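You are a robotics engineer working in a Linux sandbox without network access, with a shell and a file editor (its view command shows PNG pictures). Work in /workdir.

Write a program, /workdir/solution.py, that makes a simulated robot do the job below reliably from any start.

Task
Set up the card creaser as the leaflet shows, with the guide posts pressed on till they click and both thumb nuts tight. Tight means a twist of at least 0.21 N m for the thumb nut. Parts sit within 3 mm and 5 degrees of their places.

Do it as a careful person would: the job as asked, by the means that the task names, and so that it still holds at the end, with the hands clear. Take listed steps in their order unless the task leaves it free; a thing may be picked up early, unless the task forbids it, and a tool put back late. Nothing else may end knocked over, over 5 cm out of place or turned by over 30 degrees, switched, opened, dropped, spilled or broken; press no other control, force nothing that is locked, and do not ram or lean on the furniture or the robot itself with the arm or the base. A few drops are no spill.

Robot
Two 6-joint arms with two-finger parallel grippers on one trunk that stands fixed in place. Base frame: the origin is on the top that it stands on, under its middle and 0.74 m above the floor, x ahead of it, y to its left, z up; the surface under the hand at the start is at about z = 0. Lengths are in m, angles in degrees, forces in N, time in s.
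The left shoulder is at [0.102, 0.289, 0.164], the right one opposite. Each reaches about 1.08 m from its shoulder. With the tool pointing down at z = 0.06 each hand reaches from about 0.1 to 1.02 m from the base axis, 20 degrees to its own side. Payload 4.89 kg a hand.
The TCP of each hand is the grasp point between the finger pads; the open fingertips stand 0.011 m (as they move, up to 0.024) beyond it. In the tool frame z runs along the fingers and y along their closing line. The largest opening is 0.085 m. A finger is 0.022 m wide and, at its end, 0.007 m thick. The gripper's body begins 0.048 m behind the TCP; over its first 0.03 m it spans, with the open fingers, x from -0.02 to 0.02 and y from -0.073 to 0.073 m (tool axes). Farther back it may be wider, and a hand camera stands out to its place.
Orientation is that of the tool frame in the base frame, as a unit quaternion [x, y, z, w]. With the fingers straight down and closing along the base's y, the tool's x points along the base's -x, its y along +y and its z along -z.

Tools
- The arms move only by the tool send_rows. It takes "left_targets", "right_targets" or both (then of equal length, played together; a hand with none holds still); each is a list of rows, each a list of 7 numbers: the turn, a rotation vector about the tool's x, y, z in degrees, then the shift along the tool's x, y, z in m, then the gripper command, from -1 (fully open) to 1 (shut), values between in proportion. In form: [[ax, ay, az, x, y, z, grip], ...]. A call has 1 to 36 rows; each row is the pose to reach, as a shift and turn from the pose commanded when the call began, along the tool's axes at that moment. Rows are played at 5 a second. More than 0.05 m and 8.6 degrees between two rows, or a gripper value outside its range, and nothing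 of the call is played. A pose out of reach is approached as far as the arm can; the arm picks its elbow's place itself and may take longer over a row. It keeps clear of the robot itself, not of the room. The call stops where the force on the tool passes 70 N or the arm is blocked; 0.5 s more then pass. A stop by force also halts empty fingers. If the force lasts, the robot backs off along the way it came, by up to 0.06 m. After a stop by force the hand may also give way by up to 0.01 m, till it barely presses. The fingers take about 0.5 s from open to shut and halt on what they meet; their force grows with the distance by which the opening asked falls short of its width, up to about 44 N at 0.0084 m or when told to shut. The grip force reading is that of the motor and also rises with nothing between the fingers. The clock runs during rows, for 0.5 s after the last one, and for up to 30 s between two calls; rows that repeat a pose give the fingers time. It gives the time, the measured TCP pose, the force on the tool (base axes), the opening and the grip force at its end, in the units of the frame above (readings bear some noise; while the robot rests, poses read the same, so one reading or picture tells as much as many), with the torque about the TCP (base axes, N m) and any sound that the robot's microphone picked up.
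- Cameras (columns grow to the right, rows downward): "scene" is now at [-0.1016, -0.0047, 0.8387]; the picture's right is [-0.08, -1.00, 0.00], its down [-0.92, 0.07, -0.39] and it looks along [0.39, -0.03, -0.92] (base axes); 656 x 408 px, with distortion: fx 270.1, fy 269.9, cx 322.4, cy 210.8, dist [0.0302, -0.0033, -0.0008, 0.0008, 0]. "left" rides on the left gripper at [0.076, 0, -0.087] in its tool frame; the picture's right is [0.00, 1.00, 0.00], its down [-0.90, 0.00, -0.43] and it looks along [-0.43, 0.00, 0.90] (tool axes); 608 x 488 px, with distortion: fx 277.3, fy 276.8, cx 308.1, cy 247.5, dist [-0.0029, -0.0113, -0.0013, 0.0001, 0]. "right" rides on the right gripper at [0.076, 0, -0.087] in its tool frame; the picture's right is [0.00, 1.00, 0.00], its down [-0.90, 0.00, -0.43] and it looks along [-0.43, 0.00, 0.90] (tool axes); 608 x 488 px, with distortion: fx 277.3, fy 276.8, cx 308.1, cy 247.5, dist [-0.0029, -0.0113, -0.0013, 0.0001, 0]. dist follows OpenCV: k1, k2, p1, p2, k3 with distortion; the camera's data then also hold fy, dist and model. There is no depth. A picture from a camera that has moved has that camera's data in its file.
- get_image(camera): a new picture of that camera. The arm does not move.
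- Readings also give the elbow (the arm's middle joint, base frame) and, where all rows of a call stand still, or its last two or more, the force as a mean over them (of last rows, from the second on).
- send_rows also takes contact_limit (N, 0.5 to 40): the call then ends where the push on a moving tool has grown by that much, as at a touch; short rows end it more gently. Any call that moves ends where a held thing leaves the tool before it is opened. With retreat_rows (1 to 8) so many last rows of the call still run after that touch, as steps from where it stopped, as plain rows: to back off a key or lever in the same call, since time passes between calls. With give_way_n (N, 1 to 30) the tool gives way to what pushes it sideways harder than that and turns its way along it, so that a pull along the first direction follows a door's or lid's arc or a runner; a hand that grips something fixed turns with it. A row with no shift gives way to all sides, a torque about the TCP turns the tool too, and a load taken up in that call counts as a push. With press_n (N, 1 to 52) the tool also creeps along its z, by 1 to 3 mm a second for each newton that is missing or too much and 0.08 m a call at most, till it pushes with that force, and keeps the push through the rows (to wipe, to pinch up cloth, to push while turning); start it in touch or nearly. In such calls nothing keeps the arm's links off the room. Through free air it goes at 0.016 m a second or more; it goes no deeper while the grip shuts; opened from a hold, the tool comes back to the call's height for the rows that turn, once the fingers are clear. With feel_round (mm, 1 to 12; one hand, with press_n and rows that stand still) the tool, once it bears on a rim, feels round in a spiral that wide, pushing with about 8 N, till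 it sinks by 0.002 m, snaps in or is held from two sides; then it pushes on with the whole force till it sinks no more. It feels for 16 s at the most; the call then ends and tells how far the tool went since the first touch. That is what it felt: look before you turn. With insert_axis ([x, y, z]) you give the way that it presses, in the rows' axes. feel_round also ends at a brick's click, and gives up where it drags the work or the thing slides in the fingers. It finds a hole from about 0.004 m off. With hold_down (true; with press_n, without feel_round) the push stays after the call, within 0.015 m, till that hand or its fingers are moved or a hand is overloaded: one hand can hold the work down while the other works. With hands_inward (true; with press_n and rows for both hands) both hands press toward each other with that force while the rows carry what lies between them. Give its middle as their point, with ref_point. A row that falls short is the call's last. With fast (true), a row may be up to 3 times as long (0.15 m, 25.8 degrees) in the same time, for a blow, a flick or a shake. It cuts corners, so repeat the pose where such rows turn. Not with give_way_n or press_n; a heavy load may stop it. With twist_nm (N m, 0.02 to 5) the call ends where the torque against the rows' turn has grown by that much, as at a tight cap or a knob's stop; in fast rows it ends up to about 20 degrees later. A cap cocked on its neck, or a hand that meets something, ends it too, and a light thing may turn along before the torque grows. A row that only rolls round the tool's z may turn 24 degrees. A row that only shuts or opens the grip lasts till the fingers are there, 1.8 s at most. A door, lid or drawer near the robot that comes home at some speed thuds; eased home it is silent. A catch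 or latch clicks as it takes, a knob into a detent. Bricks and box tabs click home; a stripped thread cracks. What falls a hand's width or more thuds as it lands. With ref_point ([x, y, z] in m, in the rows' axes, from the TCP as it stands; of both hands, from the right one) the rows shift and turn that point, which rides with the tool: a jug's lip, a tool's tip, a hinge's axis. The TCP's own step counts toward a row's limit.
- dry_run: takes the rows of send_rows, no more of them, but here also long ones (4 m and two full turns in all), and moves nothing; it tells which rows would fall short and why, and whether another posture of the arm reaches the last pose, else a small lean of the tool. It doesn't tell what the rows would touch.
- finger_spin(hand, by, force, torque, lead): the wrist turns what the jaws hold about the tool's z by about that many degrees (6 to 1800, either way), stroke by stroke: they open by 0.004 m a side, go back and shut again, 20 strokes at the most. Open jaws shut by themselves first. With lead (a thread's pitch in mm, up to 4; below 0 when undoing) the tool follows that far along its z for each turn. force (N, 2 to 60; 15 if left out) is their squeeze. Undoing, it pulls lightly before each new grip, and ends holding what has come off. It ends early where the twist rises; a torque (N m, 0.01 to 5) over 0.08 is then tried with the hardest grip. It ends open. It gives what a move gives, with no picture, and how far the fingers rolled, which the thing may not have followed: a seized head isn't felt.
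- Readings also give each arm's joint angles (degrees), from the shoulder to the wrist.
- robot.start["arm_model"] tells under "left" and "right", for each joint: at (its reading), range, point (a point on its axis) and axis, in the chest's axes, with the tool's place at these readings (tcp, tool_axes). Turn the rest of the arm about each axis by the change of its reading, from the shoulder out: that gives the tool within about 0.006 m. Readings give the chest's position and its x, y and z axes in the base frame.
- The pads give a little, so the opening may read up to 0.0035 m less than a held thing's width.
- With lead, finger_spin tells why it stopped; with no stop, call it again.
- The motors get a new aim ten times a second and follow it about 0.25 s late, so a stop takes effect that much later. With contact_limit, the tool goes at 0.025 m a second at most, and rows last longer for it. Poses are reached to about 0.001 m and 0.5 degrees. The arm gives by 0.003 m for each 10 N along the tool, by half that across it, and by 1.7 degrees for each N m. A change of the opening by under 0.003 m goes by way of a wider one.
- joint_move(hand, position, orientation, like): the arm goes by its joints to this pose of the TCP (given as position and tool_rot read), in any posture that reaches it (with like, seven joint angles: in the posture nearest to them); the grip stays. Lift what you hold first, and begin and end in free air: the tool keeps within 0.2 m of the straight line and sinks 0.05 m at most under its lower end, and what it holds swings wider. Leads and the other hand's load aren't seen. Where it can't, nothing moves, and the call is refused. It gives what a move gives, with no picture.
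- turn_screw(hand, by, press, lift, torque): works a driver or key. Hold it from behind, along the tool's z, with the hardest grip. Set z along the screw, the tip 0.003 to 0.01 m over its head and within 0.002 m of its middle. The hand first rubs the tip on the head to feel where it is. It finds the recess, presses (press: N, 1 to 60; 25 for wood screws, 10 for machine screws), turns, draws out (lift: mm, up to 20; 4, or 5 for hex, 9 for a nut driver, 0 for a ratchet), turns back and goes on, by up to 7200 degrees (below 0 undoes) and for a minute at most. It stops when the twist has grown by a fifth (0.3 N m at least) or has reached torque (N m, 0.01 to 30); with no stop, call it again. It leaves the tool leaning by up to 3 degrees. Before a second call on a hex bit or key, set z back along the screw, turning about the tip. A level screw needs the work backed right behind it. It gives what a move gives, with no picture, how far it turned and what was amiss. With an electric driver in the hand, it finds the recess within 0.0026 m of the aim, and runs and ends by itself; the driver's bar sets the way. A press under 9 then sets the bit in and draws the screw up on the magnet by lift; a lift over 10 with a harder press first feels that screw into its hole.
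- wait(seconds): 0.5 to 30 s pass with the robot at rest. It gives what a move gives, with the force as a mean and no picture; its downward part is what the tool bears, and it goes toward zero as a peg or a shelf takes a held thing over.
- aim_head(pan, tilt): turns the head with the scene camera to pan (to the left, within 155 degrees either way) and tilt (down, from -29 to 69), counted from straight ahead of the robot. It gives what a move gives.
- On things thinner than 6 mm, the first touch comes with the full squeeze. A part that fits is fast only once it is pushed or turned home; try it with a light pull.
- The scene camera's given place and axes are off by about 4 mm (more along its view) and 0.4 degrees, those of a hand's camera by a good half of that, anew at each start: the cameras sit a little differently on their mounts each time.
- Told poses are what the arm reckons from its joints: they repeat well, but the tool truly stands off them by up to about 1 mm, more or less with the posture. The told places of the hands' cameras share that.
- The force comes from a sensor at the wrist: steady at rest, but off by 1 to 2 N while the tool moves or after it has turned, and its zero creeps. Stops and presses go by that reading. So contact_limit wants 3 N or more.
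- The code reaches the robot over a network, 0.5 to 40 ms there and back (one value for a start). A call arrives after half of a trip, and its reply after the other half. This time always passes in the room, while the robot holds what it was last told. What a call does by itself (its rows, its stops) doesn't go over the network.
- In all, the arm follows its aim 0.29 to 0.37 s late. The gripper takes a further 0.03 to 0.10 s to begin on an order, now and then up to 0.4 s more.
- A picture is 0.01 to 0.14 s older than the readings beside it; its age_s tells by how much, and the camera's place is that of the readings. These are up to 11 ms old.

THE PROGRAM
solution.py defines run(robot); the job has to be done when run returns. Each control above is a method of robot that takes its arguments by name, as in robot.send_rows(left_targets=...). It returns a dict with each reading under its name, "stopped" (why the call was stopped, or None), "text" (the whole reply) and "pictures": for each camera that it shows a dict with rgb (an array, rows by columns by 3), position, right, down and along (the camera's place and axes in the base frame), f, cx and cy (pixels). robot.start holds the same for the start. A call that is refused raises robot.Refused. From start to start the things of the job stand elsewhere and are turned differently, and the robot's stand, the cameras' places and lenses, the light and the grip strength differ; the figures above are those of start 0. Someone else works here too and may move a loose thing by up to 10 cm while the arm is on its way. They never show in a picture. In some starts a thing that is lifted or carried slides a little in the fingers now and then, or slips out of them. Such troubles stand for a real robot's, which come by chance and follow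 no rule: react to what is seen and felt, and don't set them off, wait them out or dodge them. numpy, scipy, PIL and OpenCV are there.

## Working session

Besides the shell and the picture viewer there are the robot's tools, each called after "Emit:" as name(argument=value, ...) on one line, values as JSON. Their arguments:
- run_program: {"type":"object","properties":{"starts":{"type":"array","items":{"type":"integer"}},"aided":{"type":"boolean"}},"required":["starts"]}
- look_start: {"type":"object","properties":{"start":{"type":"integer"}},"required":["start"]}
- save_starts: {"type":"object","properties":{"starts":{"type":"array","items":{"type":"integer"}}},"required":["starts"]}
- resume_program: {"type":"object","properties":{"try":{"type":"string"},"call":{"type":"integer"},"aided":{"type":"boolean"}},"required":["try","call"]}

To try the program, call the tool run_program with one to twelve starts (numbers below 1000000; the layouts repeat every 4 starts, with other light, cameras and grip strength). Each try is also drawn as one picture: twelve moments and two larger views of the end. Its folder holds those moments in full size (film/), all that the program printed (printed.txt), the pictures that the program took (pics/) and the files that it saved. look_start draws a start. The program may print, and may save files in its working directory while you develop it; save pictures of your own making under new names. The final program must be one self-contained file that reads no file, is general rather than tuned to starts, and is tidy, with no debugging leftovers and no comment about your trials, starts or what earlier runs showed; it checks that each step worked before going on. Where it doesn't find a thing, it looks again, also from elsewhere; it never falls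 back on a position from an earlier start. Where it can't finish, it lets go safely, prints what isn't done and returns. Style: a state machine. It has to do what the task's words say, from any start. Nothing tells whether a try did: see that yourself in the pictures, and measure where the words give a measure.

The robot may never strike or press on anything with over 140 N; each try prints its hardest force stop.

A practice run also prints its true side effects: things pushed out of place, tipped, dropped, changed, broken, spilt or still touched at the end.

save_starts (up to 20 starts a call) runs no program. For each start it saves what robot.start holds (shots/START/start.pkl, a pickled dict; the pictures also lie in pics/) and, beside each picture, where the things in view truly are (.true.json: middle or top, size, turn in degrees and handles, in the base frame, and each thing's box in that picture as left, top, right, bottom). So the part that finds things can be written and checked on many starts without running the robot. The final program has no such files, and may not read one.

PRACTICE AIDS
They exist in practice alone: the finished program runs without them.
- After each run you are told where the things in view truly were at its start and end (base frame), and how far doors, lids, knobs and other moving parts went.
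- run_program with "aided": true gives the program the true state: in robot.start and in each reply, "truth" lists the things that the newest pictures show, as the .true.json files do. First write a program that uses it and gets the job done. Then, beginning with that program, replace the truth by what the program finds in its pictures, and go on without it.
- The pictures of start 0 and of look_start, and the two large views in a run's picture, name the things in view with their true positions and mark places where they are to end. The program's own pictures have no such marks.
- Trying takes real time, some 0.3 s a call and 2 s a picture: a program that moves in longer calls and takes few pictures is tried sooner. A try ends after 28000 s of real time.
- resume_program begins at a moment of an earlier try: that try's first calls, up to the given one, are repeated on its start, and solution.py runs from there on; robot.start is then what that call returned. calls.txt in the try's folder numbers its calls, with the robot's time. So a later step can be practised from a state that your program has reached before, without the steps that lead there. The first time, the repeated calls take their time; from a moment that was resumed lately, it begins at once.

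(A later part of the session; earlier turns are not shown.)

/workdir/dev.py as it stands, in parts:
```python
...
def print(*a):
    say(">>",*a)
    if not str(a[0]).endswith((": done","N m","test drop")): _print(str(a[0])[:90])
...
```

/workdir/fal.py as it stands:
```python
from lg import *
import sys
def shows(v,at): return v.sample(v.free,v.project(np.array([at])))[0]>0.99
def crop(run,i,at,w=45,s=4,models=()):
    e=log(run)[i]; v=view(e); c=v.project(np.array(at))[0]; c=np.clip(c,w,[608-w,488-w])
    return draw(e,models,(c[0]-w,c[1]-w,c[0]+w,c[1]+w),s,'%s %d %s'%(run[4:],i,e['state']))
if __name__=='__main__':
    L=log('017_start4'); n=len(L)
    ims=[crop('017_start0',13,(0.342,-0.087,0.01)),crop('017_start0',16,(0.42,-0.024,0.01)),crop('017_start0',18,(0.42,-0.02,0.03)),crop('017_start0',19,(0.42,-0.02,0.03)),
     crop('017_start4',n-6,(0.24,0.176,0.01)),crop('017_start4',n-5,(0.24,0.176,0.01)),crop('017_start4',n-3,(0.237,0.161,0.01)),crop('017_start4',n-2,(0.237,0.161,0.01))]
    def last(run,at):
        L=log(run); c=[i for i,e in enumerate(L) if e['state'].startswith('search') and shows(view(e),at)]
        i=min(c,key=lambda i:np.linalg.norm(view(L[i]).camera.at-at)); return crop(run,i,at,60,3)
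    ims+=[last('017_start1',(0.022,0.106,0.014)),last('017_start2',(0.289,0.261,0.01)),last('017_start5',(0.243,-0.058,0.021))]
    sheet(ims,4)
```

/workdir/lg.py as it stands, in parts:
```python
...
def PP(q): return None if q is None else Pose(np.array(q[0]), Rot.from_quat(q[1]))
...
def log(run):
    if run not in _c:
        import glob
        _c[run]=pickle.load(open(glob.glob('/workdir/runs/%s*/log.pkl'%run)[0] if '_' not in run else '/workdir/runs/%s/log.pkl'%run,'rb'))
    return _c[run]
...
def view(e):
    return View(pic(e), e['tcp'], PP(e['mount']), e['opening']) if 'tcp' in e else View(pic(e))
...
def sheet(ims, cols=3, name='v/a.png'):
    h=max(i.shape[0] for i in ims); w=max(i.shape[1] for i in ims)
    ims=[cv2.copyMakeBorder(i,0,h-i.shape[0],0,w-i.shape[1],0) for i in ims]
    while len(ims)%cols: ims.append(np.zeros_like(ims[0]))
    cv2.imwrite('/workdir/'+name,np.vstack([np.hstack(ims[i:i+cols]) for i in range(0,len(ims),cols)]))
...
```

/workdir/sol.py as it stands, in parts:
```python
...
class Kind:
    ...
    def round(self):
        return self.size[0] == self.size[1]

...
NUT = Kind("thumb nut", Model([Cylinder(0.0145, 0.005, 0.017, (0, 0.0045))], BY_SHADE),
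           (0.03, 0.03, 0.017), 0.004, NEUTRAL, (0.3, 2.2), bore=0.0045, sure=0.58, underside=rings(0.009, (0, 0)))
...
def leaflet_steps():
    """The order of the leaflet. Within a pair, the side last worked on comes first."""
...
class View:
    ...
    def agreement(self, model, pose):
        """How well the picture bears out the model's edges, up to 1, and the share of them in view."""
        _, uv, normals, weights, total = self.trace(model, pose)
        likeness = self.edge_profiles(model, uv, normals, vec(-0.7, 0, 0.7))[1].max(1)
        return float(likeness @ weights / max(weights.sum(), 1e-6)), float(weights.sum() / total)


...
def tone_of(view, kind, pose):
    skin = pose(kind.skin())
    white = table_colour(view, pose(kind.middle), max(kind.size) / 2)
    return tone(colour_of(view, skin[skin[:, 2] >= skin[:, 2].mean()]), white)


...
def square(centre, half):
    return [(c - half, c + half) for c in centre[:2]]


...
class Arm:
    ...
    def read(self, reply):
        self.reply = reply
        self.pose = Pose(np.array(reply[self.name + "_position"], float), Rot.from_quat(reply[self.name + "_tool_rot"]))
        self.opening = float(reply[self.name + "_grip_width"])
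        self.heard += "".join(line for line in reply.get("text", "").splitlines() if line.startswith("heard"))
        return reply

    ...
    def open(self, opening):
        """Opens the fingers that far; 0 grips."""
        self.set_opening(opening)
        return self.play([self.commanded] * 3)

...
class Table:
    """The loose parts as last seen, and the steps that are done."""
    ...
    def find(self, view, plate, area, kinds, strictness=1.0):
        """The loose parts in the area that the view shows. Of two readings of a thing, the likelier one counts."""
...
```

Emit:
run_program(starts=[0,1,2,3,6,7], aided=true)

```text
start 0: the program ran to its end; ended at 1173 s after 635 calls; force stops 0; side effects: creaser nut0 on the floor; picture: runs/019_start0/film.png
truly, at the start (base frame, m): red spacer middle [0.313, 0.21, 0.019], turned -97.0 degrees; ridged wheel middle [0.114, 0.239, 0.007], turned -68.0 degrees; blue spacer middle [0.338, 0.328, 0.034], turned -90.0 degrees; ridged wheel middle [0.276, 0.272, 0.007], turned -84.0 degrees; yellow spacer middle [0.361, 0.061, 0.009], turned -104.0 degrees; red spacer middle [0.084, -0.046, 0.019], turned -122.0 degrees; grooved wheel middle [0.068, -0.119, 0.007], turned -103.0 degrees; blue spacer middle [0.301, -0.308, 0.034], turned -114.0 degrees; grooved wheel middle [0.216, -0.203, 0.007], turned -121.0 degrees; yellow spacer middle [0.295, -0.111, 0.009], turned -122.0 degrees; card guide middle [0.44, 0.124, 0.023], turned -105.0 degrees; bridge bar middle [0.424, -0.14, 0.006], turned -115.0 degrees; guide post middle [0.199, 0.246, 0.024], turned -89.0 degrees; guide post middle [0.343, -0.232, 0.024], turned -93.0 degrees; thumb nut middle [0.12, -0.213, 0.009], turned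 -70.0 degrees; leaflet middle [0.646, -0.035, 0.133], turned -93.0 degrees
truly, at the end (base frame, m): ridged wheel middle [0.245, 0.075, 0.14], turned 143.0 degrees; blue spacer middle [0.245, 0.075, 0.099], turned -94.0 degrees; ridged wheel middle [0.245, 0.075, 0.058], turned 133.0 degrees; yellow spacer middle [0.245, 0.075, 0.156], turned -15.0 degrees; red spacer middle [0.245, 0.025, 0.032], turned -160.0 degrees; grooved wheel middle [0.245, 0.025, 0.14], turned -102.0 degrees; blue spacer middle [0.245, 0.025, 0.099], turned -113.0 degrees; grooved wheel middle [0.245, 0.025, 0.058], turned -124.0 degrees; yellow spacer middle [0.245, 0.025, 0.156], turned -121.0 degrees; card guide middle [0.189, 0.049, 0.037], turned -90.0 degrees; bridge bar middle [0.245, 0.05, 0.172], turned -90.0 degrees; thumb nut middle [0.245, 0.075, 0.186], turned -97.0 degrees
guide post on the amber side: it slipped out of the fingers
card guide: it slipped out of the fingers
blue spacer on the amber side: it slipped out of the fingers
thumb nut on the amber side: it slipped out of the fingers
no thumb nut is to be seen
not done: thumb nut on the black side

start 1: the program ran to its end; ended at 1683 s after 859 calls; force stops 0; side effects: none; picture: runs/019_start1/film.png
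truly, at the start (base frame, m): red spacer middle [0.068, 0.1, 0.019], turned -100.0 degrees; ridged wheel middle [0.104, 0.166, 0.007], turned -80.0 degrees; blue spacer middle [0.381, 0.35, 0.034], turned -64.0 degrees; ridged wheel middle [0.27, 0.277, 0.007], turned -93.0 degrees; yellow spacer middle [0.184, 0.181, 0.009], turned -125.0 degrees; red spacer middle [0.089, -0.028, 0.019], turned -100.0 degrees; grooved wheel middle [0.084, -0.103, 0.007], turned -63.0 degrees; blue spacer middle [0.258, -0.3, 0.034], turned -89.0 degrees; grooved wheel middle [0.352, -0.162, 0.007], turned -90.0 degrees; yellow spacer middle [0.214, -0.148, 0.009], turned -117.0 degrees; card guide middle [0.416, 0.189, 0.023], turned -69.0 degrees; bridge bar middle [0.363, -0.021, 0.006], turned -114.0 degrees; guide post middle [0.321, 0.373, 0.024], turned -60.0 degrees; guide post middle [0.265, -0.199, 0.024], turned -129.0 degrees; thumb nut middle [0.17, -0.295, 0.009], turned -69.0 degrees; leaflet middle [0.599, 0.123, 0.133], turned -77.0 degrees
truly, at the end (base frame, m): ridged wheel middle [0.245, 0.075, 0.14], turned -170.0 degrees; blue spacer middle [0.245, 0.075, 0.099], turned -66.0 degrees; ridged wheel middle [0.245, 0.075, 0.058], turned 129.0 degrees; yellow spacer middle [0.245, 0.076, 0.156], turned -142.0 degrees; grooved wheel middle [0.245, 0.025, 0.14], turned -64.0 degrees; blue spacer middle [0.245, 0.025, 0.099], turned 76.0 degrees; grooved wheel middle [0.245, 0.025, 0.058], turned -90.0 degrees; yellow spacer middle [0.245, 0.025, 0.156], turned -117.0 degrees; card guide middle [0.189, 0.05, 0.037], turned 90.0 degrees; bridge bar middle [0.245, 0.05, 0.172], turned -90.0 degrees; thumb nut middle [0.245, 0.075, 0.186], turned 71.0 degrees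; thumb nut middle [0.245, 0.025, 0.186], turned 103.0 degrees; leaflet middle [0.599, 0.123, 0.133], turned -77.0 degrees
guide post on the amber side: it slipped out of the fingers
guide post on the amber side: the left hand didn't get where it was sent: stopped in row 2
guide post on the amber side: it slipped out of the fingers
card guide: it slipped out of the fingers
card guide: it slipped out of the fingers
card guide: it isn't in its seat
card guide: the left hand didn't get where it was sent: stopped in row 10 (left hand): the
card guide: it slipped out of the fingers
red spacer on the black side: it slipped out of the fingers
thumb nut on the black side: it slipped out of the fingers
the card creaser is set up

start 2: the program ran to its end; ended at 1315 s after 667 calls; force stops 0; side effects: none; picture: runs/019_start2/film.png
truly, at the start (base frame, m): red spacer middle [0.085, 0.085, 0.019], turned -66.0 degrees; ridged wheel middle [0.176, 0.276, 0.007], turned -90.0 degrees; blue spacer middle [0.37, 0.298, 0.034], turned -90.0 degrees; ridged wheel middle [0.264, 0.291, 0.007], turned -92.0 degrees; yellow spacer middle [0.324, 0.198, 0.009], turned -91.0 degrees; red spacer middle [0.065, -0.058, 0.019], turned -115.0 degrees; grooved wheel middle [0.099, -0.135, 0.007], turned -116.0 degrees; blue spacer middle [0.362, -0.195, 0.034], turned -70.0 degrees; grooved wheel middle [0.32, -0.12, 0.007], turned -102.0 degrees; yellow spacer middle [0.239, -0.096, 0.009], turned -88.0 degrees; card guide middle [0.405, 0.119, 0.023], turned -71.0 degrees; bridge bar middle [0.403, -0.04, 0.006], turned -121.0 degrees; guide post middle [0.201, 0.224, 0.024], turned -78.0 degrees; guide post middle [0.294, -0.236, 0.024], turned -67.0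 degrees; thumb nut middle [0.2, -0.24, 0.009], turned -95.0 degrees; leaflet middle [0.636, 0.163, 0.133], turned -93.0 degrees
truly, at the end (base frame, m): ridged wheel middle [0.245, 0.075, 0.14], turned 44.0 degrees; blue spacer middle [0.245, 0.075, 0.099], turned -90.0 degrees; ridged wheel middle [0.245, 0.075, 0.058], turned 113.0 degrees; yellow spacer middle [0.245, 0.076, 0.156], turned -91.0 degrees; grooved wheel middle [0.245, 0.024, 0.058], turned -110.0 degrees; blue spacer middle [0.245, 0.025, 0.099], turned -77.0 degrees; grooved wheel middle [0.245, 0.024, 0.14], turned 98.0 degrees; yellow spacer middle [0.245, 0.025, 0.156], turned -88.0 degrees; card guide middle [0.189, 0.05, 0.037], turned -90.0 degrees; bridge bar middle [0.245, 0.049, 0.172], turned -90.0 degrees; thumb nut middle [0.245, 0.075, 0.186], turned 81.0 degrees; thumb nut middle [0.245, 0.025, 0.186], turned 17.0 degrees; leaflet middle [0.636, 0.163, 0.133], turned -93.0 degrees
card guide: it slipped out of the fingers
ridged wheel on the amber side: it slipped out of the fingers
blue spacer on the black side: it slipped out of the fingers
grooved wheel on the black side: it slipped out of the fingers
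grooved wheel on the black side: it didn't go on
the card creaser is set up

start 3: the program ran to its end; ended at 364 s after 188 calls; force stops 0; side effects: none; picture: runs/019_start3/film.png
truly, at the start (base frame, m): red spacer middle [0.127, 0.088, 0.019], turned -67.0 degrees; ridged wheel middle [0.084, 0.188, 0.007], turned -62.0 degrees; blue spacer middle [0.353, 0.39, 0.034], turned -88.0 degrees; ridged wheel middle [0.2, 0.272, 0.007], turned -118.0 degrees; yellow spacer middle [0.27, 0.175, 0.009], turned -79.0 degrees; red spacer middle [0.116, -0.048, 0.019], turned -86.0 degrees; grooved wheel middle [0.173, -0.207, 0.007], turned -108.0 degrees; blue spacer middle [0.399, -0.277, 0.034], turned -122.0 degrees; grooved wheel middle [0.267, -0.179, 0.007], turned -61.0 degrees; yellow spacer middle [0.283, -0.1, 0.009], turned -75.0 degrees; card guide middle [0.356, 0.157, 0.023], turned -70.0 degrees; bridge bar middle [0.424, -0.034, 0.006], turned -119.0 degrees; guide post middle [0.421, 0.246, 0.024], turned -120.0 degrees; thumb nut middle [0.171, 0.345, 0.009], turned -102.0 degrees; guide post middle [0.35, -0.218, 0.024], turned -93.0 degrees; thumb nut middle [0.106, -0.203, 0.009], turned -104.0 degrees
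truly, at the end (base frame, m): red spacer middle [0.127, 0.088, 0.019], turned -67.0 degrees; ridged wheel middle [0.084, 0.188, 0.007], turned -62.0 degrees; blue spacer middle [0.353, 0.39, 0.034], turned -88.0 degrees; ridged wheel middle [0.2, 0.272, 0.007], turned -118.0 degrees; yellow spacer middle [0.27, 0.175, 0.009], turned -79.0 degrees; red spacer middle [0.116, -0.048, 0.019], turned -86.0 degrees; grooved wheel middle [0.173, -0.207, 0.007], turned -108.0 degrees; blue spacer middle [0.399, -0.277, 0.034], turned -122.0 degrees; grooved wheel middle [0.267, -0.179, 0.007], turned -61.0 degrees; yellow spacer middle [0.283, -0.1, 0.009], turned -75.0 degrees; card guide middle [0.701, 0.675, 0.011], turned -180.0 degrees; bridge bar middle [0.424, -0.034, 0.006], turned -119.0 degrees; guide post middle [0.301, 0.061, 0.038], turned -110.0 degrees; guide post middle [0.301, 0.039, 0.038], turned 11.0 degrees; thumb nut middle [0.106, -0.203, 0.009], turned -104.0 degrees
guide post on the black side: it slipped out of the fingers
card guide: it slipped out of the fingers
no card guide is to be seen
not done: card guide, red spacer on the amber side, red spacer on the black side, grooved

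start 6: the program ran to its end; ended at 1094 s after 539 calls; force stops 0; side effects: none; picture: runs/019_start6/film.png
truly, at the start (base frame, m): red spacer middle [0.085, 0.085, 0.019], turned -66.0 degrees; ridged wheel middle [0.176, 0.276, 0.007], turned -90.0 degrees; blue spacer middle [0.37, 0.298, 0.034], turned -90.0 degrees; ridged wheel middle [0.264, 0.291, 0.007], turned -92.0 degrees; yellow spacer middle [0.324, 0.198, 0.009], turned -91.0 degrees; red spacer middle [0.065, -0.058, 0.019], turned -115.0 degrees; grooved wheel middle [0.099, -0.135, 0.007], turned -116.0 degrees; blue spacer middle [0.361, -0.195, 0.034], turned -70.0 degrees; grooved wheel middle [0.32, -0.12, 0.007], turned -102.0 degrees; yellow spacer middle [0.239, -0.096, 0.009], turned -88.0 degrees; card guide middle [0.405, 0.119, 0.023], turned -71.0 degrees; bridge bar middle [0.403, -0.04, 0.006], turned -121.0 degrees; guide post middle [0.201, 0.224, 0.024], turned -78.0 degrees; guide post middle [0.294, -0.236, 0.024], turned -67.0 degrees; thumb nut middle [0.2, -0.24, 0.009], turned -95.0 degrees; leaflet middle [0.636, 0.163, 0.133], turned -93.0 degrees
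truly, at the end (base frame, m): ridged wheel middle [0.245, 0.075, 0.14], turned 45.0 degrees; blue spacer middle [0.245, 0.075, 0.099], turned -90.0 degrees; ridged wheel middle [0.245, 0.075, 0.058], turned 121.0 degrees; yellow spacer middle [0.245, 0.075, 0.156], turned -91.0 degrees; red spacer middle [0.245, 0.025, 0.032], turned -173.0 degrees; grooved wheel middle [0.245, 0.025, 0.058], turned -116.0 degrees; blue spacer middle [0.245, 0.025, 0.099], turned -68.0 degrees; grooved wheel middle [0.245, 0.024, 0.14], turned -103.0 degrees; yellow spacer middle [0.245, 0.024, 0.156], turned -88.0 degrees; card guide middle [0.189, 0.05, 0.037], turned -90.0 degrees; bridge bar middle [0.245, 0.05, 0.172], turned -90.0 degrees; thumb nut middle [0.245, 0.075, 0.186], turned 78.0 degrees; thumb nut middle [0.245, 0.025, 0.186], turned 16.0 degrees; leaflet middle [0.636, 0.163, 0.133], turned -93.0 degrees
card guide: it slipped out of the fingers
red spacer on the amber side: it slipped out of the fingers
blue spacer on the black side: it slipped out of the fingers
thumb nut on the amber side: it slipped out of the fingers
the card creaser is set up

start 7: the program ran to its end; ended at 1919 s after 1169 calls; force stops 0; side effects: none; picture: runs/019_start7/film.png
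truly, at the start (base frame, m): red spacer middle [0.127, 0.088, 0.019], turned -67.0 degrees; ridged wheel middle [0.084, 0.188, 0.007], turned -62.0 degrees; blue spacer middle [0.353, 0.39, 0.034], turned -88.0 degrees; ridged wheel middle [0.2, 0.272, 0.007], turned -118.0 degrees; yellow spacer middle [0.27, 0.175, 0.009], turned -79.0 degrees; red spacer middle [0.116, -0.048, 0.019], turned -86.0 degrees; grooved wheel middle [0.173, -0.207, 0.007], turned -108.0 degrees; blue spacer middle [0.399, -0.277, 0.034], turned -122.0 degrees; grooved wheel middle [0.267, -0.179, 0.007], turned -61.0 degrees; yellow spacer middle [0.283, -0.1, 0.009], turned -75.0 degrees; card guide middle [0.356, 0.157, 0.023], turned -70.0 degrees; bridge bar middle [0.424, -0.034, 0.006], turned -119.0 degrees; guide post middle [0.421, 0.246, 0.024], turned -120.0 degrees; guide post middle [0.35, -0.218, 0.024], turned -93.0 degrees; thumb nut middle [0.106, -0.203, 0.009], turned -104.0 degrees; leaflet middle [0.626, -0.049, 0.133], turned -92.0 degrees
truly, at the end (base frame, m): red spacer middle [0.245, 0.076, 0.033], turned 14.0 degrees; ridged wheel middle [0.245, 0.075, 0.14], turned -168.0 degrees; blue spacer middle [0.245, 0.075, 0.099], turned -88.0 degrees; ridged wheel middle [0.245, 0.075, 0.058], turned 81.0 degrees; yellow spacer middle [0.245, 0.075, 0.156], turned -78.0 degrees; red spacer middle [0.245, 0.025, 0.032], turned -106.0 degrees; grooved wheel middle [0.245, 0.025, 0.058], turned 11.0 degrees; blue spacer middle [0.245, 0.025, 0.099], turned -132.0 degrees; grooved wheel middle [0.245, 0.025, 0.14], turned -60.0 degrees; yellow spacer middle [0.245, 0.024, 0.156], turned -76.0 degrees; card guide middle [0.189, 0.05, 0.037], turned 90.0 degrees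; bridge bar middle [0.245, 0.05, 0.172], turned -90.0 degrees; guide post middle [0.301, 0.061, 0.038], turned 166.0 degrees; thumb nut middle [0.286, 0.08, 0.029], turned 131.0 degrees; guide post middle [0.301, 0.039, 0.038], turned -104.0 degrees; thumb nut middle [0.245, 0.075, 0.186], turned -125.0 degrees
guide post on the black side: it slipped out of the fingers
guide post on the amber side: it slipped out of the fingers
guide post on the amber side: the right hand didn't get where it was sent: stopped in row 
guide post on the amber side: it slipped out of the fingers
card guide: the left hand didn't get where it was sent: stopped in row 10 (left hand): the
card guide: it slipped out of the fingers
bridge bar: it slipped out of the fingers
thumb nut on the amber side: it slipped out of the fingers
thumb nut on the amber side: the left hand didn't get where it was sent: stopped in row 34
thumb nut on the amber side: it slipped out of the fingers
thumb nut on the black side: the fingers didn't close on it
thumb nut on the black side: no hand can get at it
thumb nut on the black side: the fingers didn't close on it
thumb nut on the black side: the fingers didn't close on it
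thumb nut on the black side: the fingers didn't close on it
thumb nut on the black side: the fingers didn't close on it
thumb nut on the black side: the fingers didn't close on it
not done: thumb nut on the black side
```

```bash
cd /workdir && for r in 0 1 2 3 6 7; do echo "=== $r"; grep -n ">>\|leant" runs/019_start$r/log.txt | grep -v ": done\|test drop\|slipped out" | cut -c1-170 | uniq -f1 | head -16; done; for r in 0 1 2 3 6 7; do grep -c "== missed" runs/019_start$r/log.txt; done
```

```text
=== 0
141:>> DROPPED guide post on the amber side [0.3013 0.0603 0.2114]
198:>> DROPPED card guide [0.3564 0.1002 0.266 ]
445:>> DROPPED blue spacer on the amber side [0.2456 0.0762 0.262 ]
681:>> DROPPED thumb nut on the amber side [0.2445 0.0756 0.2334]
787:>> no thumb nut is to be seen
792:>> not done: thumb nut on the black side
=== 1
143:>> DROPPED guide post on the amber side [0.3009 0.0596 0.1413]
264:>> guide post on the amber side: the left hand didn't get where it was sent: stopped in row 23 (left hand): the held thing left the tool; the commanded pose is now th
368:>> DROPPED card guide [0.265  0.0975 0.2657]
437:>> card guide: it isn't in its seat
577:>> card guide: the left hand didn't get where it was sent: stopped in row 10 (left hand): the held thing left the tool; the commanded pose is now the measured one
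759:>> DROPPED red spacer on the black side [0.2446 0.0249 0.2382]
1134:>> DROPPED thumb nut on the black side [0.2456 0.0253 0.2325]
1159:>> thumb nut on the black side: it stands a twist of 0.26 N m
1167:>> thumb nut on the amber side: it stands a twist of 0.26 N m
1171:>> the card creaser is set up
=== 2
171:>> DROPPED card guide [0.4045 0.1201 0.2214]
440:>> DROPPED ridged wheel on the amber side [0.2448 0.0761 0.2135]
510:>> DROPPED blue spacer on the black side [ 0.3227 -0.1218  0.2875]
597:>> DROPPED grooved wheel on the black side [ 0.2823 -0.0477  0.2491]
647:>> grooved wheel on the black side: it didn't go on
917:>> thumb nut on the black side: it stands a twist of 0.26 N m
925:>> thumb nut on the amber side: it stands a twist of 0.26 N m
929:>> the card creaser is set up
=== 3
102:>> DROPPED guide post on the black side [ 0.3366 -0.1444  0.2625]
198:>> DROPPED card guide [0.3227 0.1355 0.2655]
233:>> no card guide is to be seen
251:>> not done: card guide, red spacer on the amber side, red spacer on the black side, grooved wheel on the black side, ridged wheel on the amber side, blue spacer on t
=== 6
172:>> DROPPED card guide [0.405  0.1182 0.1762]
239:>> DROPPED red spacer on the amber side [0.2445 0.075  0.2574]
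431:>> DROPPED blue spacer on the black side [0.2451 0.0245 0.257 ]
642:>> DROPPED thumb nut on the amber side [0.2443 0.0747 0.2332]
705:>> thumb nut on the black side: it stands a twist of 0.26 N m
713:>> thumb nut on the amber side: it stands a twist of 0.26 N m
717:>> the card creaser is set up
=== 7
103:>> DROPPED guide post on the black side [0.3013 0.0408 0.2314]
179:>> DROPPED guide post on the amber side [0.325 0.098 0.262]
208:>> guide post on the amber side: the right hand didn't get where it was sent: stopped in row 23 (right hand): the held thing left the tool; the commanded pose is now 
392:>> card guide: the left hand didn't get where it was sent: stopped in row 10 (left hand): the held thing left the tool; the commanded pose is now the measured one
837:>> DROPPED bridge bar [ 0.4235 -0.0334  0.1066]
973:>> DROPPED thumb nut on the amber side [0.3303 0.2776 0.1586]
1030:>> thumb nut on the amber side: the left hand didn't get where it was sent: stopped in row 34 (left hand): the held thing left the tool; the commanded pose is now th
1234:>> thumb nut on the black side: the fingers didn't close on it
1262:>> thumb nut on the black side: no hand can get at it
1278:>> thumb nut on the black side: the fingers didn't close on it
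1546:>> not done: thumb nut on the black side
0
3
0
0
0
25
```

```bash
cd /workdir && f(){ sed -n "$2,$3p" runs/019_start$1/log.txt | grep -v "== choose\|dry:" | cut -c1-170; echo -----; }; f 1 250 264; f 7 196 208; f 1 562 577;  f 7 378 392; f 7 1018 1030
```

```text
  part [0.39 0.1  0.01] tilt 90 1.00 head 90 proof 0.71
  #163 pic 25
== pick guide post on the amber side 7
  part [0.3877 0.1016 0.01  ] tilt 90 0.92 head 90 proof 0.71
  grasp lean -45 flaw 0.0
  #165 294.1 l 1  [0.3878, 0.104, 0.1146] yaw 89.7 tilt 44.8 F [-0.1, 5.2, -3.6] Tz -0.13 w 0.0275 
  #166 298.4 l 18 {'contact_limit': 5} [0.3877, 0.1038, 0.0261] yaw 89.9 tilt 44.8 F [0.2, 0.1, 0.1] Tz 0.0 w 0.0275 
  #168 pic 26
  JUDGE [ 0.1022 -0.0008  0.    ] 1.28
  #169 301.0 l 3  [0.3878, 0.1038, 0.026] yaw 89.9 tilt 44.8 F [0.13, -0.13, -0.05] Tz -0.03 w 0.0195 
== carry guide post on the amber side 7
== set_down guide post on the amber side 7
      true slide [49.  12.4  7.7] 90
  #171 306.6 l 23  [0.4206, 0.0841, 0.052] yaw 90.0 tilt 45.3 F [-2.4, 0.0, -1.3] Tz -0.24 w 0.0 ['heard: thud', 'stopped in row 23 (left hand): the held thing left the t
>> guide post on the amber side: the left hand didn't get where it was sent: stopped in row 23 (left hand): the held thing left the tool; the commanded pose is now the me
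-----
== pick guide post on the amber side 4
  part [0.3754 0.1025 0.01  ] tilt 90 0.78 head 180 proof 0.07
  grasp lean -15 flaw 0.0
  #114 199.8 r 1  [0.3921, 0.1025, 0.1147] yaw -0.5 tilt 15.1 F [4.3, -1.0, 0.9] Tz 0.06 w 0.028 
  #115 204.1 r 18 {'contact_limit': 5} [0.3921, 0.1026, 0.0268] yaw -0.5 tilt 14.9 F [0.1, 0.1, 0.2] Tz 0.0 w 0.028 
  #117 pic 20
  JUDGE [-0.0001 -0.2425  0.    ] 1.13
  #118 207.1 r 3  [0.3921, 0.1024, 0.0271] yaw -0.5 tilt 15.1 F [0.1, -0.01, 0.38] Tz -0.03 w 0.0195 
== carry guide post on the amber side 4
== set_down guide post on the amber side 4
      true slide [-57.9   0.6  35. ] 90
  #120 212.5 r 23  [0.4206, 0.2671, 0.0759] yaw 89.6 tilt 15.4 F [-4.1, 1.2, -1.9] Tz 0.02 w 0.0 ['heard: thud', 'stopped in row 23 (right hand): the held thing left the 
>> guide post on the amber side: the right hand didn't get where it was sent: stopped in row 23 (right hand): the held thing left the tool; the commanded pose is now the 
-----
  part [0.3598 0.1902 0.0225] tilt 180 0.58 head 95 proof 1.10
  #386 pic 60
== pick card guide 12
  part [0.3602 0.1891 0.0225] tilt 180 0.58 head 95 proof 1.19
  grasp lean -45 flaw 0.0
  #388 656.1 l 1  [0.3615, 0.1742, 0.1148] yaw -85.2 tilt 45.0 F [0.1, 0.6, -0.2] Tz 0.0 w 0.04 
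  #389 660.2 l 17 {'contact_limit': 5} [0.3621, 0.1737, 0.0347] yaw -85.2 tilt 45.0 F [0.1, -0.1, 0.1] Tz 0.02 w 0.04 
  #391 pic 61
  JUDGE [0.0251 0.7516 0.    ] 1.09
  #392 662.1 l 1 {'contact_limit': 5} [0.3621, 0.1747, 0.0347] yaw -85.2 tilt 45.0 F [0.2, 0.1, 0.1] Tz 0.01 w 0.04 
  #393 663.6 l 3  [0.3614, 0.1745, 0.0347] yaw -85.2 tilt 45.0 F [0.1, 0.1, -0.04] Tz 0.02 w 0.024 
== carry card guide 12
== set_down card guide 12
      true slide [-143.5  -51.5  199.5] 90
  #395 666.2 l 36  [0.3607, 0.1756, 0.2708] yaw -74.3 tilt 39.1 F [-0.1, 0.6, -0.8] Tz -0.02 w 0.0 ['heard: thud', 'stopped in row 10 (left hand): the held thing left the
>> card guide: the left hand didn't get where it was sent: stopped in row 10 (left hand): the held thing left the tool; the commanded pose is now the measured one
-----
== aim card guide 3
  part [0.3558 0.1566 0.0225] tilt 0 0.72 head 110 proof 1.00
  #243 pic 40
== pick card guide 3
  part [0.356  0.1566 0.0225] tilt 0 0.59 head 110 proof 0.91
  grasp lean 0 flaw 0.0
  #245 401.6 l 1  [0.3557, 0.1565, 0.1152] yaw -69.4 tilt 0.0 F [-14.1, 0.4, -9.2] Tz -0.04 w 0.0395 
  #246 405.3 l 15 {'contact_limit': 5} [0.3564, 0.1564, 0.0419] yaw -69.4 tilt 0.0 F [-1.3, 0.4, 0.6] Tz 0.01 w 0.0395 
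  #248 pic 41
  JUDGE [ 0.1289 -0.1829 -0.    ] 1.31
  #249 407.8 l 3  [0.3565, 0.1564, 0.0419] yaw -69.7 tilt 0.0 F [-1.23, 0.32, 0.52] Tz 0.0 w 0.024 
== carry card guide 3
      true slide [  3.7  89.7 233.4] 90
  #251 410.1 l 11  [0.2761, 0.1056, 0.2646] yaw -79.6 tilt 0.5 F [-1.0, 0.4, -1.1] Tz -0.01 w 0.0 ['heard: thud', 'stopped in row 10 (left hand): the held thing left the 
>> card guide: the left hand didn't get where it was sent: stopped in row 10 (left hand): the held thing left the tool; the commanded pose is now the measured one
-----
== pick thumb nut on the amber side 5
  part [0.2999 0.2202 0.015 ] tilt 90 1.00 head 30 proof 0.86
  grasp lean 45 flaw 0.0
  #739 1086.2 l 1  [0.3146, 0.228, 0.1154] yaw -150.4 tilt 45.0 F [-0.6, -0.5, -5.1] Tz 0.12 w 0.0465 
  #740 1090.5 l 18 {'contact_limit': 5} [0.3154, 0.2286, 0.0253] yaw -150.4 tilt 45.0 F [-0.1, -0.6, 0.7] Tz -0.05 w 0.0465 
  #742 pic 106
  JUDGE [ 0.0532 -0.0951  0.    ] 1.22
  #743 1093.2 l 3  [0.3153, 0.2286, 0.0254] yaw -150.3 tilt 45.0 F [-0.24, -0.64, 0.76] Tz -0.06 w 0.0288 
== carry thumb nut on the amber side 5
== set_down thumb nut on the amber side 5
      true slide [ -16.2 -152.4  203.6] 90
  #745 1100.5 l 36  [0.3267, 0.2299, 0.2511] yaw -4.3 tilt 12.9 F [10.4, 0.2, 8.3] Tz -0.05 w 0.0 ['heard: thud', 'stopped in row 34 (left hand): the held thing left the 
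>> thumb nut on the amber side: the left hand didn't get where it was sent: stopped in row 34 (left hand): the held thing left the tool; the commanded pose is now the mea
-----
```

```bash
cd /workdir && python3 - <<'E'
import glob,re,collections
for f in sorted(glob.glob('runs/01[4-9]_*/log.txt')):
    L=open(f).read().split('\n'); st=None; c=collections.Counter(); sl=[]
    for l in L:
        if l.startswith('== '):
            prev=st; st=l.split()[1]
            if st=='carry' and prev=='pick': c['lifts']+=1
            if st=='set_down': c['setdown']+=1
        if l.startswith('  #') and 'held thing left' in l: sl.append(st)
    print(f[5:-8],dict(c),sl,end=' | ')
E
echo; sed -n 1030,1075p runs/019_start7/log.txt | grep -v "dry:\|== choose" | cut -c1-150
```

```text
014_start20 {'lifts': 17, 'setdown': 1} [] | 015_start21 {} [] | 015_start22 {} [] | 015_start23 {'lifts': 18, 'setdown': 2} [] | 015_start24 {'lifts': 16} [] | 015_start25 {'lifts': 3, 'setdown': 2} [] | 015_start26 {'lifts': 16, 'setdown': 1} ['pick'] | 015_start27 {'lifts': 1} [] | 015_start28 {'lifts': 17, 'setdown': 1} [] | 016_start21 {'lifts': 17, 'setdown': 1} [] | 016_start22 {'lifts': 16} [] | 016_start25 {'lifts': 17, 'setdown': 1} [] | 016_start27 {'lifts': 11, 'setdown': 1} [] | 016_start29 {'lifts': 17, 'setdown': 1} [] | 016_start30 {'lifts': 16} [] | 016_start31 {'lifts': 17, 'setdown': 1} [] | 016_start32 {'lifts': 16} [] | 016_start33 {'lifts': 18, 'setdown': 2} [] | 016_start34 {'lifts': 16} [] | 017_start0 {'lifts': 6, 'setdown': 5} [] | 017_start1 {'lifts': 5} [] | 017_start2 {'lifts': 2} [] | 017_start27 {'lifts': 23, 'setdown': 3} [] | 017_start4 {'lifts': 22, 'setdown': 3} ['carry', 'set_down'] | 017_start5 {'lifts': 11} [] | 018_start0 {'lifts': 22, 'setdown': 3} ['carry'] | 018_start1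 {'lifts': 17, 'setdown': 2} ['set_down'] | 018_start2 {'lifts': 2} [] | 018_start3 {'lifts': 4} [] | 018_start6 {'lifts': 6, 'setdown': 4} [] | 018_start7 {'lifts': 29, 'setdown': 10} ['set_down'] | 019_start0 {'lifts': 19, 'setdown': 2} [] | 019_start1 {'lifts': 31, 'setdown': 12} ['set_down', 'fit_part', 'set_down'] | 019_start2 {'lifts': 23, 'setdown': 4} [] | 019_start3 {'lifts': 4} [] | 019_start6 {'lifts': 17} [] | 019_start7 {'lifts': 29, 'setdown': 10} ['set_down', 'carry', 'set_down'] | 
>> thumb nut on the amber side: the left hand didn't get where it was sent: stopped in row 34 (left hand): the held thing left the tool; the commanded
== lost thumb nut on the amber side 6
>> thumb nut on the amber side: it slipped out of the fingers
  #746 1102.4 l 3  [0.3266, 0.23, 0.2512] yaw -5.2 tilt 12.8 F [10.45, 0.0, 8.15] Tz -0.02 w 0.038 
== search_near thumb nut on the amber side 6
  #748 1104.3 l 4  [0.3624, 0.221, 0.2503] yaw -5.0 tilt 0.3 F [8.9, 0.2, 8.4] Tz -0.07 w 0.0848 
  #750 pic 107
  #752 1110.6 l 18  [0.2921, 0.2704, 0.2499] yaw 115.2 tilt 0.5 F [19.4, -0.4, 14.0] Tz -0.04 w 0.0848 
  #754 pic 108
  #756 1119.9 l 33  [0.2845, 0.1842, 0.2496] yaw -125.2 tilt 0.3 F [0.6, 0.1, 2.7] Tz -0.07 w 0.0848 
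  #758 pic 109
== search_table thumb nut on the amber side 6
  #760 1127.2 l 23  [0.3851, 0.1642, 0.2498] yaw 39.3 tilt 0.3 F [13.7, -0.2, 9.9] Tz -0.05 w 0.0848 
  #762 pic 110
    map thumb nut [ 0.1053 -0.2034  0.0085] 0 0 0.90 0.21
    map thumb nut [0.3144 0.1126 0.029 ] 0 90 0.76 0.31
    map thumb nut [0.3172 0.0553 0.029 ] 0 90 0.74 0.32
    plate right [0.2449 0.0513 0.    ] -0.11 [ 0.0043 -0.0006 -0.0015]
    plate left [0.2446 0.0501 0.    ] 0.17 [-0.0011 -0.0003 -0.0027]
== approach thumb nut on the amber side 7
  part [0.3144 0.1126 0.029 ] tilt 90 0.76 head 0 proof 0.02
  #764 1137.0 l 32  [0.315, 0.1125, 0.115] yaw -179.9 tilt 0.2 F [-0.7, -0.6, 2.4] Tz -0.08 w 0.0375 
== aim thumb nut on the amber side 7
  part [0.3144 0.1126 0.029 ] tilt 90 0.76 head 0 proof 0.02
  #766 pic 111
  JUDGE [-0.0135  1.2848  0.    ] -0.08
== missed thumb nut on the amber side 7
== search_near thumb nut on the amber side 7
  #767 1140.0 l 3  [0.3155, 0.1124, 0.2448] yaw -179.8 tilt 0.3 F [-2.0, 0.3, 1.7] Tz -0.1 w 0.0375 
  #769 1141.8 l 4  [0.2644, 0.1128, 0.2501] yaw -179.8 tilt 0.3 F [-0.7, 0.4, 2.6] Tz -0.08 w 0.0848 
  #771 pic 112
  #773 1148.2 l 18  [0.3395, 0.0693, 0.2498] yaw -59.7 tilt 0.4 F [4.5, -0.3, 4.3] Tz -0.08 w 0.0848 
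  #775 pic 113
== approach thumb nut on the amber side 8
  part [0.3066 0.1271 0.029 ] tilt 90 0.73 head 90 proof -0.01
  #781 1153.5 l 12  [0.4247, 0.4106, 0.3801] yaw 20.1 tilt 0.2 F [11.8, -0.7, 9.6] Tz -0.06 w 0.0848 
  #782 1157.8 l 18  [0.135, 0.1561, 0.7005] yaw -45.2 tilt 0.1 F [5.6, -0.1, 5.8] Tz -0.07 w 0.0848 
  #784 1162.5 r 19  [0.3082, 0.1445, 0.1143] yaw -90.3 tilt 45.3 F [11.5, -3.3, 0.6] Tz -0.95 w 0.0465 
== aim thumb nut on the amber side 8
  part [0.3066 0.1271 0.029 ] tilt 90 0.73 head 90 proof -0.01
```

```bash
cd /workdir && sed -n 681,720p runs/019_start0/log.txt | grep -v "dry:\|== choose" | cut -c1-170 | head -24; echo; sed -n 368,445p runs/019_start1/log.txt | grep -v "dry:\|== choose" | cut -c1-170 | grep -v "^  #[0-9]* pic" | tail -42
```

```text
>> DROPPED thumb nut on the amber side [0.2445 0.0756 0.2334]
>> thumb nut on the amber side: test drop
== lost thumb nut on the amber side 2
>> thumb nut on the amber side: it slipped out of the fingers
  #501 795.2 r 3  [0.2445, 0.0756, 0.2333] yaw -89.8 tilt 0.4 F [-0.02, -0.55, 0.16] Tz 0.0 w 0.0379 
== feel_for_it thumb nut on the amber side 2
  #502 796.9 r 5 {'contact_limit': 5} [0.2457, 0.0757, 0.2128] yaw -90.4 tilt 0.3 F [-0.3, 0.3, -0.2] Tz 0.0 w 0.0379 
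  #503 798.9 r 3  [0.2452, 0.0756, 0.2128] yaw -90.3 tilt 0.2 F [-1.39, 0.02, 0.13] Tz -0.01 w 0.0077 
  #504 800.4 r 3  [0.2452, 0.0756, 0.2127] yaw -90.3 tilt 0.2 F [-0.29, 0.34, -0.85] Tz -0.01 w 0.0379 
== search_near thumb nut on the amber side 2
  #505 801.2 r 1  [0.245, 0.0754, 0.2449] yaw -90.3 tilt 0.3 F [0.2, 0.1, -1.5] Tz -0.01 w 0.0379 
  #507 803.2 r 4  [0.2458, 0.0252, 0.2496] yaw -90.3 tilt 0.0 F [-0.5, 0.6, -0.8] Tz 0.0 w 0.0852 
  #509 pic 77
  #511 809.5 r 18  [0.2888, 0.1006, 0.2498] yaw 29.9 tilt 0.2 F [-1.1, 4.1, -1.6] Tz 0.02 w 0.0852 
  #513 pic 78
  #515 815.5 r 17  [0.203, 0.1002, 0.2501] yaw 149.7 tilt 0.1 F [-0.7, 8.4, -2.1] Tz 0.03 w 0.0852 
  #517 pic 79
== search_table thumb nut on the amber side 2
  #519 822.9 r 24  [0.4257, -0.4105, 0.3791] yaw -20.0 tilt 0.0 F [-1.4, 2.6, -0.7] Tz 0.0 w 0.0852 
  #520 827.3 l 19  [0.4268, 0.4093, 0.3805] yaw 19.9 tilt 0.3 F [-1.5, -4.2, 2.2] Tz 0.09 w 0.0852 
  #522 829.8 l 9  [0.3845, 0.1641, 0.2496] yaw 39.2 tilt 0.1 F [-2.2, -4.9, 2.7] Tz 0.12 w 0.0852 
  #524 pic 80
  #526 833.6 l 6  [0.3671, 0.3123, 0.2491] yaw 64.9 tilt 0.3 F [-2.8, -6.2, 3.0] Tz 0.15 w 0.0852 
  #528 pic 81

  #269 468.0 l 2  [0.359, 0.1919, 0.1152] yaw -82.3 tilt 30.0 F [0.0, -0.1, -0.6] Tz 0.0 w 0.064 
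== approach card guide 4
  part [0.36   0.19   0.0225] tilt 0 1.00 head -172 proof 0.94
  #271 473.1 l 22  [0.3599, 0.1895, 0.1154] yaw 7.8 tilt 0.4 F [-1.0, 1.7, -1.9] Tz 0.0 w 0.04 
== aim card guide 4
  part [0.36   0.19   0.0225] tilt 0 1.00 head -172 proof 0.94
== pick card guide 4
  part [0.3602 0.19   0.0225] tilt 0 0.73 head 8 proof 0.90
  grasp lean 0 flaw 0.0
  #275 476.8 l 1  [0.3599, 0.1896, 0.1153] yaw 7.7 tilt 0.4 F [-0.8, 1.6, -2.2] Tz -0.01 w 0.04 
  #276 480.5 l 15 {'contact_limit': 5} [0.3601, 0.1901, 0.0421] yaw 7.7 tilt 0.3 F [0.1, 0.1, 0.0] Tz -0.01 w 0.04 
  JUDGE [-0.1436  0.0995  0.    ] 1.23
  #279 483.0 l 3  [0.3601, 0.1901, 0.0422] yaw 7.7 tilt 0.3 F [0.17, -0.01, 0.12] Tz 0.01 w 0.024 
== carry card guide 4
  #281 487.5 l 19  [0.1884, 0.0504, 0.2569] yaw -90.0 tilt 0.1 F [0.9, -2.4, 1.4] Tz 0.07 w 0.024 
  HELD card guide [-0.0628  0.     42.1995] (array([-0.4146,  0.1091,  0.    ]), 'swing 0.0', array([0.57, 0.71]))
== fit_part card guide 4
  #284 489.5 l 1  [0.1888, 0.0517, 0.257] yaw -89.8 tilt 0.1 F [0.8, -2.4, 1.3] Tz 0.07 w 0.024 
      true slide [  9.2 -50.2  40.2] 109
  #285 497.8 l 36 {'contact_limit': 5} [0.1893, 0.0509, 0.0789] yaw -89.8 tilt 0.1 F [-0.3, 0.0, 0.1] Tz -0.03 w 0.0 ['stopped in row 36 (left hand): the held thing left 
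== lost card guide 4
>> card guide: it slipped out of the fingers
  #286 499.3 l 3  [0.1893, 0.0509, 0.0789] yaw -89.8 tilt 0.1 F [-0.33, -0.06, 0.19] Tz -0.02 w 0.032 
== feel_for_it card guide 4
  #287 500.6 l 3 {'contact_limit': 5} [0.1893, 0.0509, 0.0685] yaw -89.8 tilt 0.1 F [0.3, 0.2, 0.0] Tz 0.02 w 0.032 
  #288 502.1 l 3  [0.1893, 0.0509, 0.0685] yaw -89.8 tilt 0.1 F [0.14, 0.13, -0.04] Tz 0.01 w 0.0 
  #289 503.6 l 3  [0.1893, 0.0509, 0.0684] yaw -89.8 tilt 0.1 F [0.14, 0.22, -0.02] Tz 0.0 w 0.032 
== check card guide 4
  #290 505.0 l 4  [0.1885, 0.0511, 0.245] yaw -89.8 tilt 0.0 F [0.3, 0.3, -0.3] Tz 0.0 w 0.032 
  #292 506.9 l 4  [0.189, 0.1001, 0.2448] yaw -89.8 tilt 0.2 F [0.1, 0.0, -0.2] Tz 0.01 w 0.0851 
  CHECK False [0.01 1.  ]
  #296 509.5 l 4  [0.2388, 0.1207, 0.2447] yaw -89.8 tilt 0.1 F [0.1, -0.1, 0.4] Tz 0.0 w 0.0851 
  CHECK False [0.16 1.  ]
  #300 512.2 l 5  [0.1397, 0.0806, 0.245] yaw -89.8 tilt 0.2 F [0.4, 0.0, -0.1] Tz -0.01 w 0.0851 
  CHECK False [-0.1  1. ]
>> card guide: it isn't in its seat
== search_near card guide 5
  #304 514.9 l 5  [0.1894, 0.0005, 0.2501] yaw -89.8 tilt 0.1 F [-0.2, 0.2, -0.2] Tz 0.01 w 0.0851 
== approach card guide 6
  part [0.1328 0.0605 0.012 ] tilt 90 0.69 head 6 proof 0.11
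  #308 524.2 l 15  [0.1213, 0.0595, 0.1151] yaw -174.2 tilt 0.2 F [0.7, -0.9, 1.0] Tz 0.03 w 0.072 
== aim card guide 6
```

```bash
cd /workdir && cat > p1.py <<'E'
from fal import *
r='019_start7'; L=log(r); steps=leaflet_steps(); ims=[]
for i in (107,108,109,110,112,113):
    e=L[i]; v=view(e); T=Table(); T.done=steps[:e['ndone']]; T.fallen={NUT}
    S=T.find(v,PP(e['plate']),square((0.29,0.08),0.06),[NUT],0.75)
    print(i,[(np.round(s.centre,3),round(s.pose.tilt),round(s.score,2),np.round(v.agreement(NUT.model,s.pose),2),np.round(tone_of(v,NUT,s.pose),2)) for s in S],[ (t['centre'],t['tilt']) for t in e['truth'] if t['name']=='thumb nut'])
    ims.append(crop(r,i,(0.295,0.085,0.02),60,3,[(NUT.model,s.pose,(0,0,255)) for s in S]))
sheet(ims,3)
E
python3 p1.py; sed -n 1075,1100p runs/019_start7/log.txt | grep -v "dry:\|== choose" | cut -c1-150 | head -12
```

```text
107 [(array([0.334, 0.056, 0.015]), 90, 0.6, array([0.61, 1.  ]), array([ 0.88, -0.01,  0.  ], dtype=float32)), (array([0.333, 0.118, 0.015]), 90, 0.59, array([0.6, 1. ]), array([ 0.92, -0.  , -0.  ], dtype=float32))] [([0.286, 0.08, 0.029], 90), ([0.106, -0.203, 0.009], 0)]
108 [(array([0.331, 0.118, 0.015]), 90, 0.68, array([0.09, 1.  ]), array([ 0.76, -0.07, -0.  ], dtype=float32))] [([0.286, 0.08, 0.029], 90), ([0.106, -0.203, 0.009], 0)]
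109 [(array([0.289, 0.078, 0.022]), 180, 0.51, array([0.48, 0.8 ]), array([ 0.67, -0.04, -0.04], dtype=float32))] [([0.286, 0.08, 0.029], 90), ([0.106, -0.203, 0.009], 0)]
110 [(array([0.314, 0.113, 0.029]), 90, 0.76, array([0.76, 0.96]), array([ 0.77, -0.12, -0.01], dtype=float32)), (array([0.317, 0.081, 0.029]), 90, 0.71, array([0.71, 1.  ]), array([ 0.62, -0.11,  0.  ], dtype=float32)), (array([0.248, 0.139, 0.015]), 90, 0.69, array([0.69, 1.  ]), array([ 0.94,  0.  , -0.  ], dtype=float32)), (array([0.287, 0.136, 0.015]), 90, 0.64, array([0.68, 1.  ]), array([ 0.87, -0.05,  0.  ], dtype=float32)), (array([0.289, 0.076, 0.029]), 90, 0.63, array([0.65, 0.83]), array([ 0.52, -0.1 , -0.  ], dtype=float32))] [([0.286, 0.08, 0.029], 90), ([0.106, -0.203, 0.009], 0)]
112 [(array([0.318, 0.074, 0.029]), 90, 0.69, array([0.69, 1.  ]), array([ 0.51, -0.12, -0.  ], dtype=float32)), (array([0.282, 0.084, 0.029]), 90, 0.59, array([0.6, 1. ]), array([ 0.4 , -0.11, -0.02], dtype=float32)), (array([0.34 , 0.022, 0.015]), 90, 0.56, array([0.43, 1.  ]), array([ 0.97, -0.  , -0.  ], dtype=float32)), (array([0.312, 0.139, 0.015]), 90, 0.47, array([0.5, 1. ]), array([ 0.74, -0.01, -0.01], dtype=float32))] [([0.286, 0.08, 0.029], 90), ([0.106, -0.203, 0.009], 0)]
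113 [(array([0.307, 0.127, 0.029]), 90, 0.73, array([-0.08,  0.9 ]), array([ 0.95, -0.01,  0.01], dtype=float32)), (array([0.254, 0.136, 0.015]), 90, 0.61, array([0.12, 1.  ]), array([ 0.83, -0.04,  0.02], dtype=float32)), (array([0.334, 0.03 , 0.015]), 90, 0.47, array([0.57, 1.  ]), array([0.9, 0. , 0. ], dtype=float32)), (array([0.285, 0.137, 0.015]), 90, 0.44, array([0.3, 1. ]), array([ 1.05,  0.  , -0.  ], dtype=float32))] [([0.286, 0.08, 0.029], 90), ([0.106, -0.203, 0.009], 0)]
  part [0.3066 0.1271 0.029 ] tilt 90 0.73 head 90 proof -0.01
  #786 pic 114
  JUDGE [ 1.1512 -0.0039 -0.    ] 0.58
== pick thumb nut on the amber side 8
  part [0.3078 0.1271 0.029 ] tilt 90 0.73 head 90 proof -0.01
  grasp lean 45 flaw 0.0
  #788 1164.9 r 1  [0.3081, 0.1445, 0.1144] yaw -89.9 tilt 45.1 F [11.0, -3.3, 0.8] Tz -0.9 w 0.0465 
  #789 1168.8 r 16 {'contact_limit': 5} [0.3075, 0.1444, 0.0394] yaw -89.9 tilt 45.2 F [-0.1, -0.1, -0.3] Tz 0.03 w 0.0465 
  #791 pic 115
  JUDGE [-0.1327 -0.0027  0.    ] 0.16
== missed thumb nut on the amber side 8
== search_near thumb nut on the amber side 8
```

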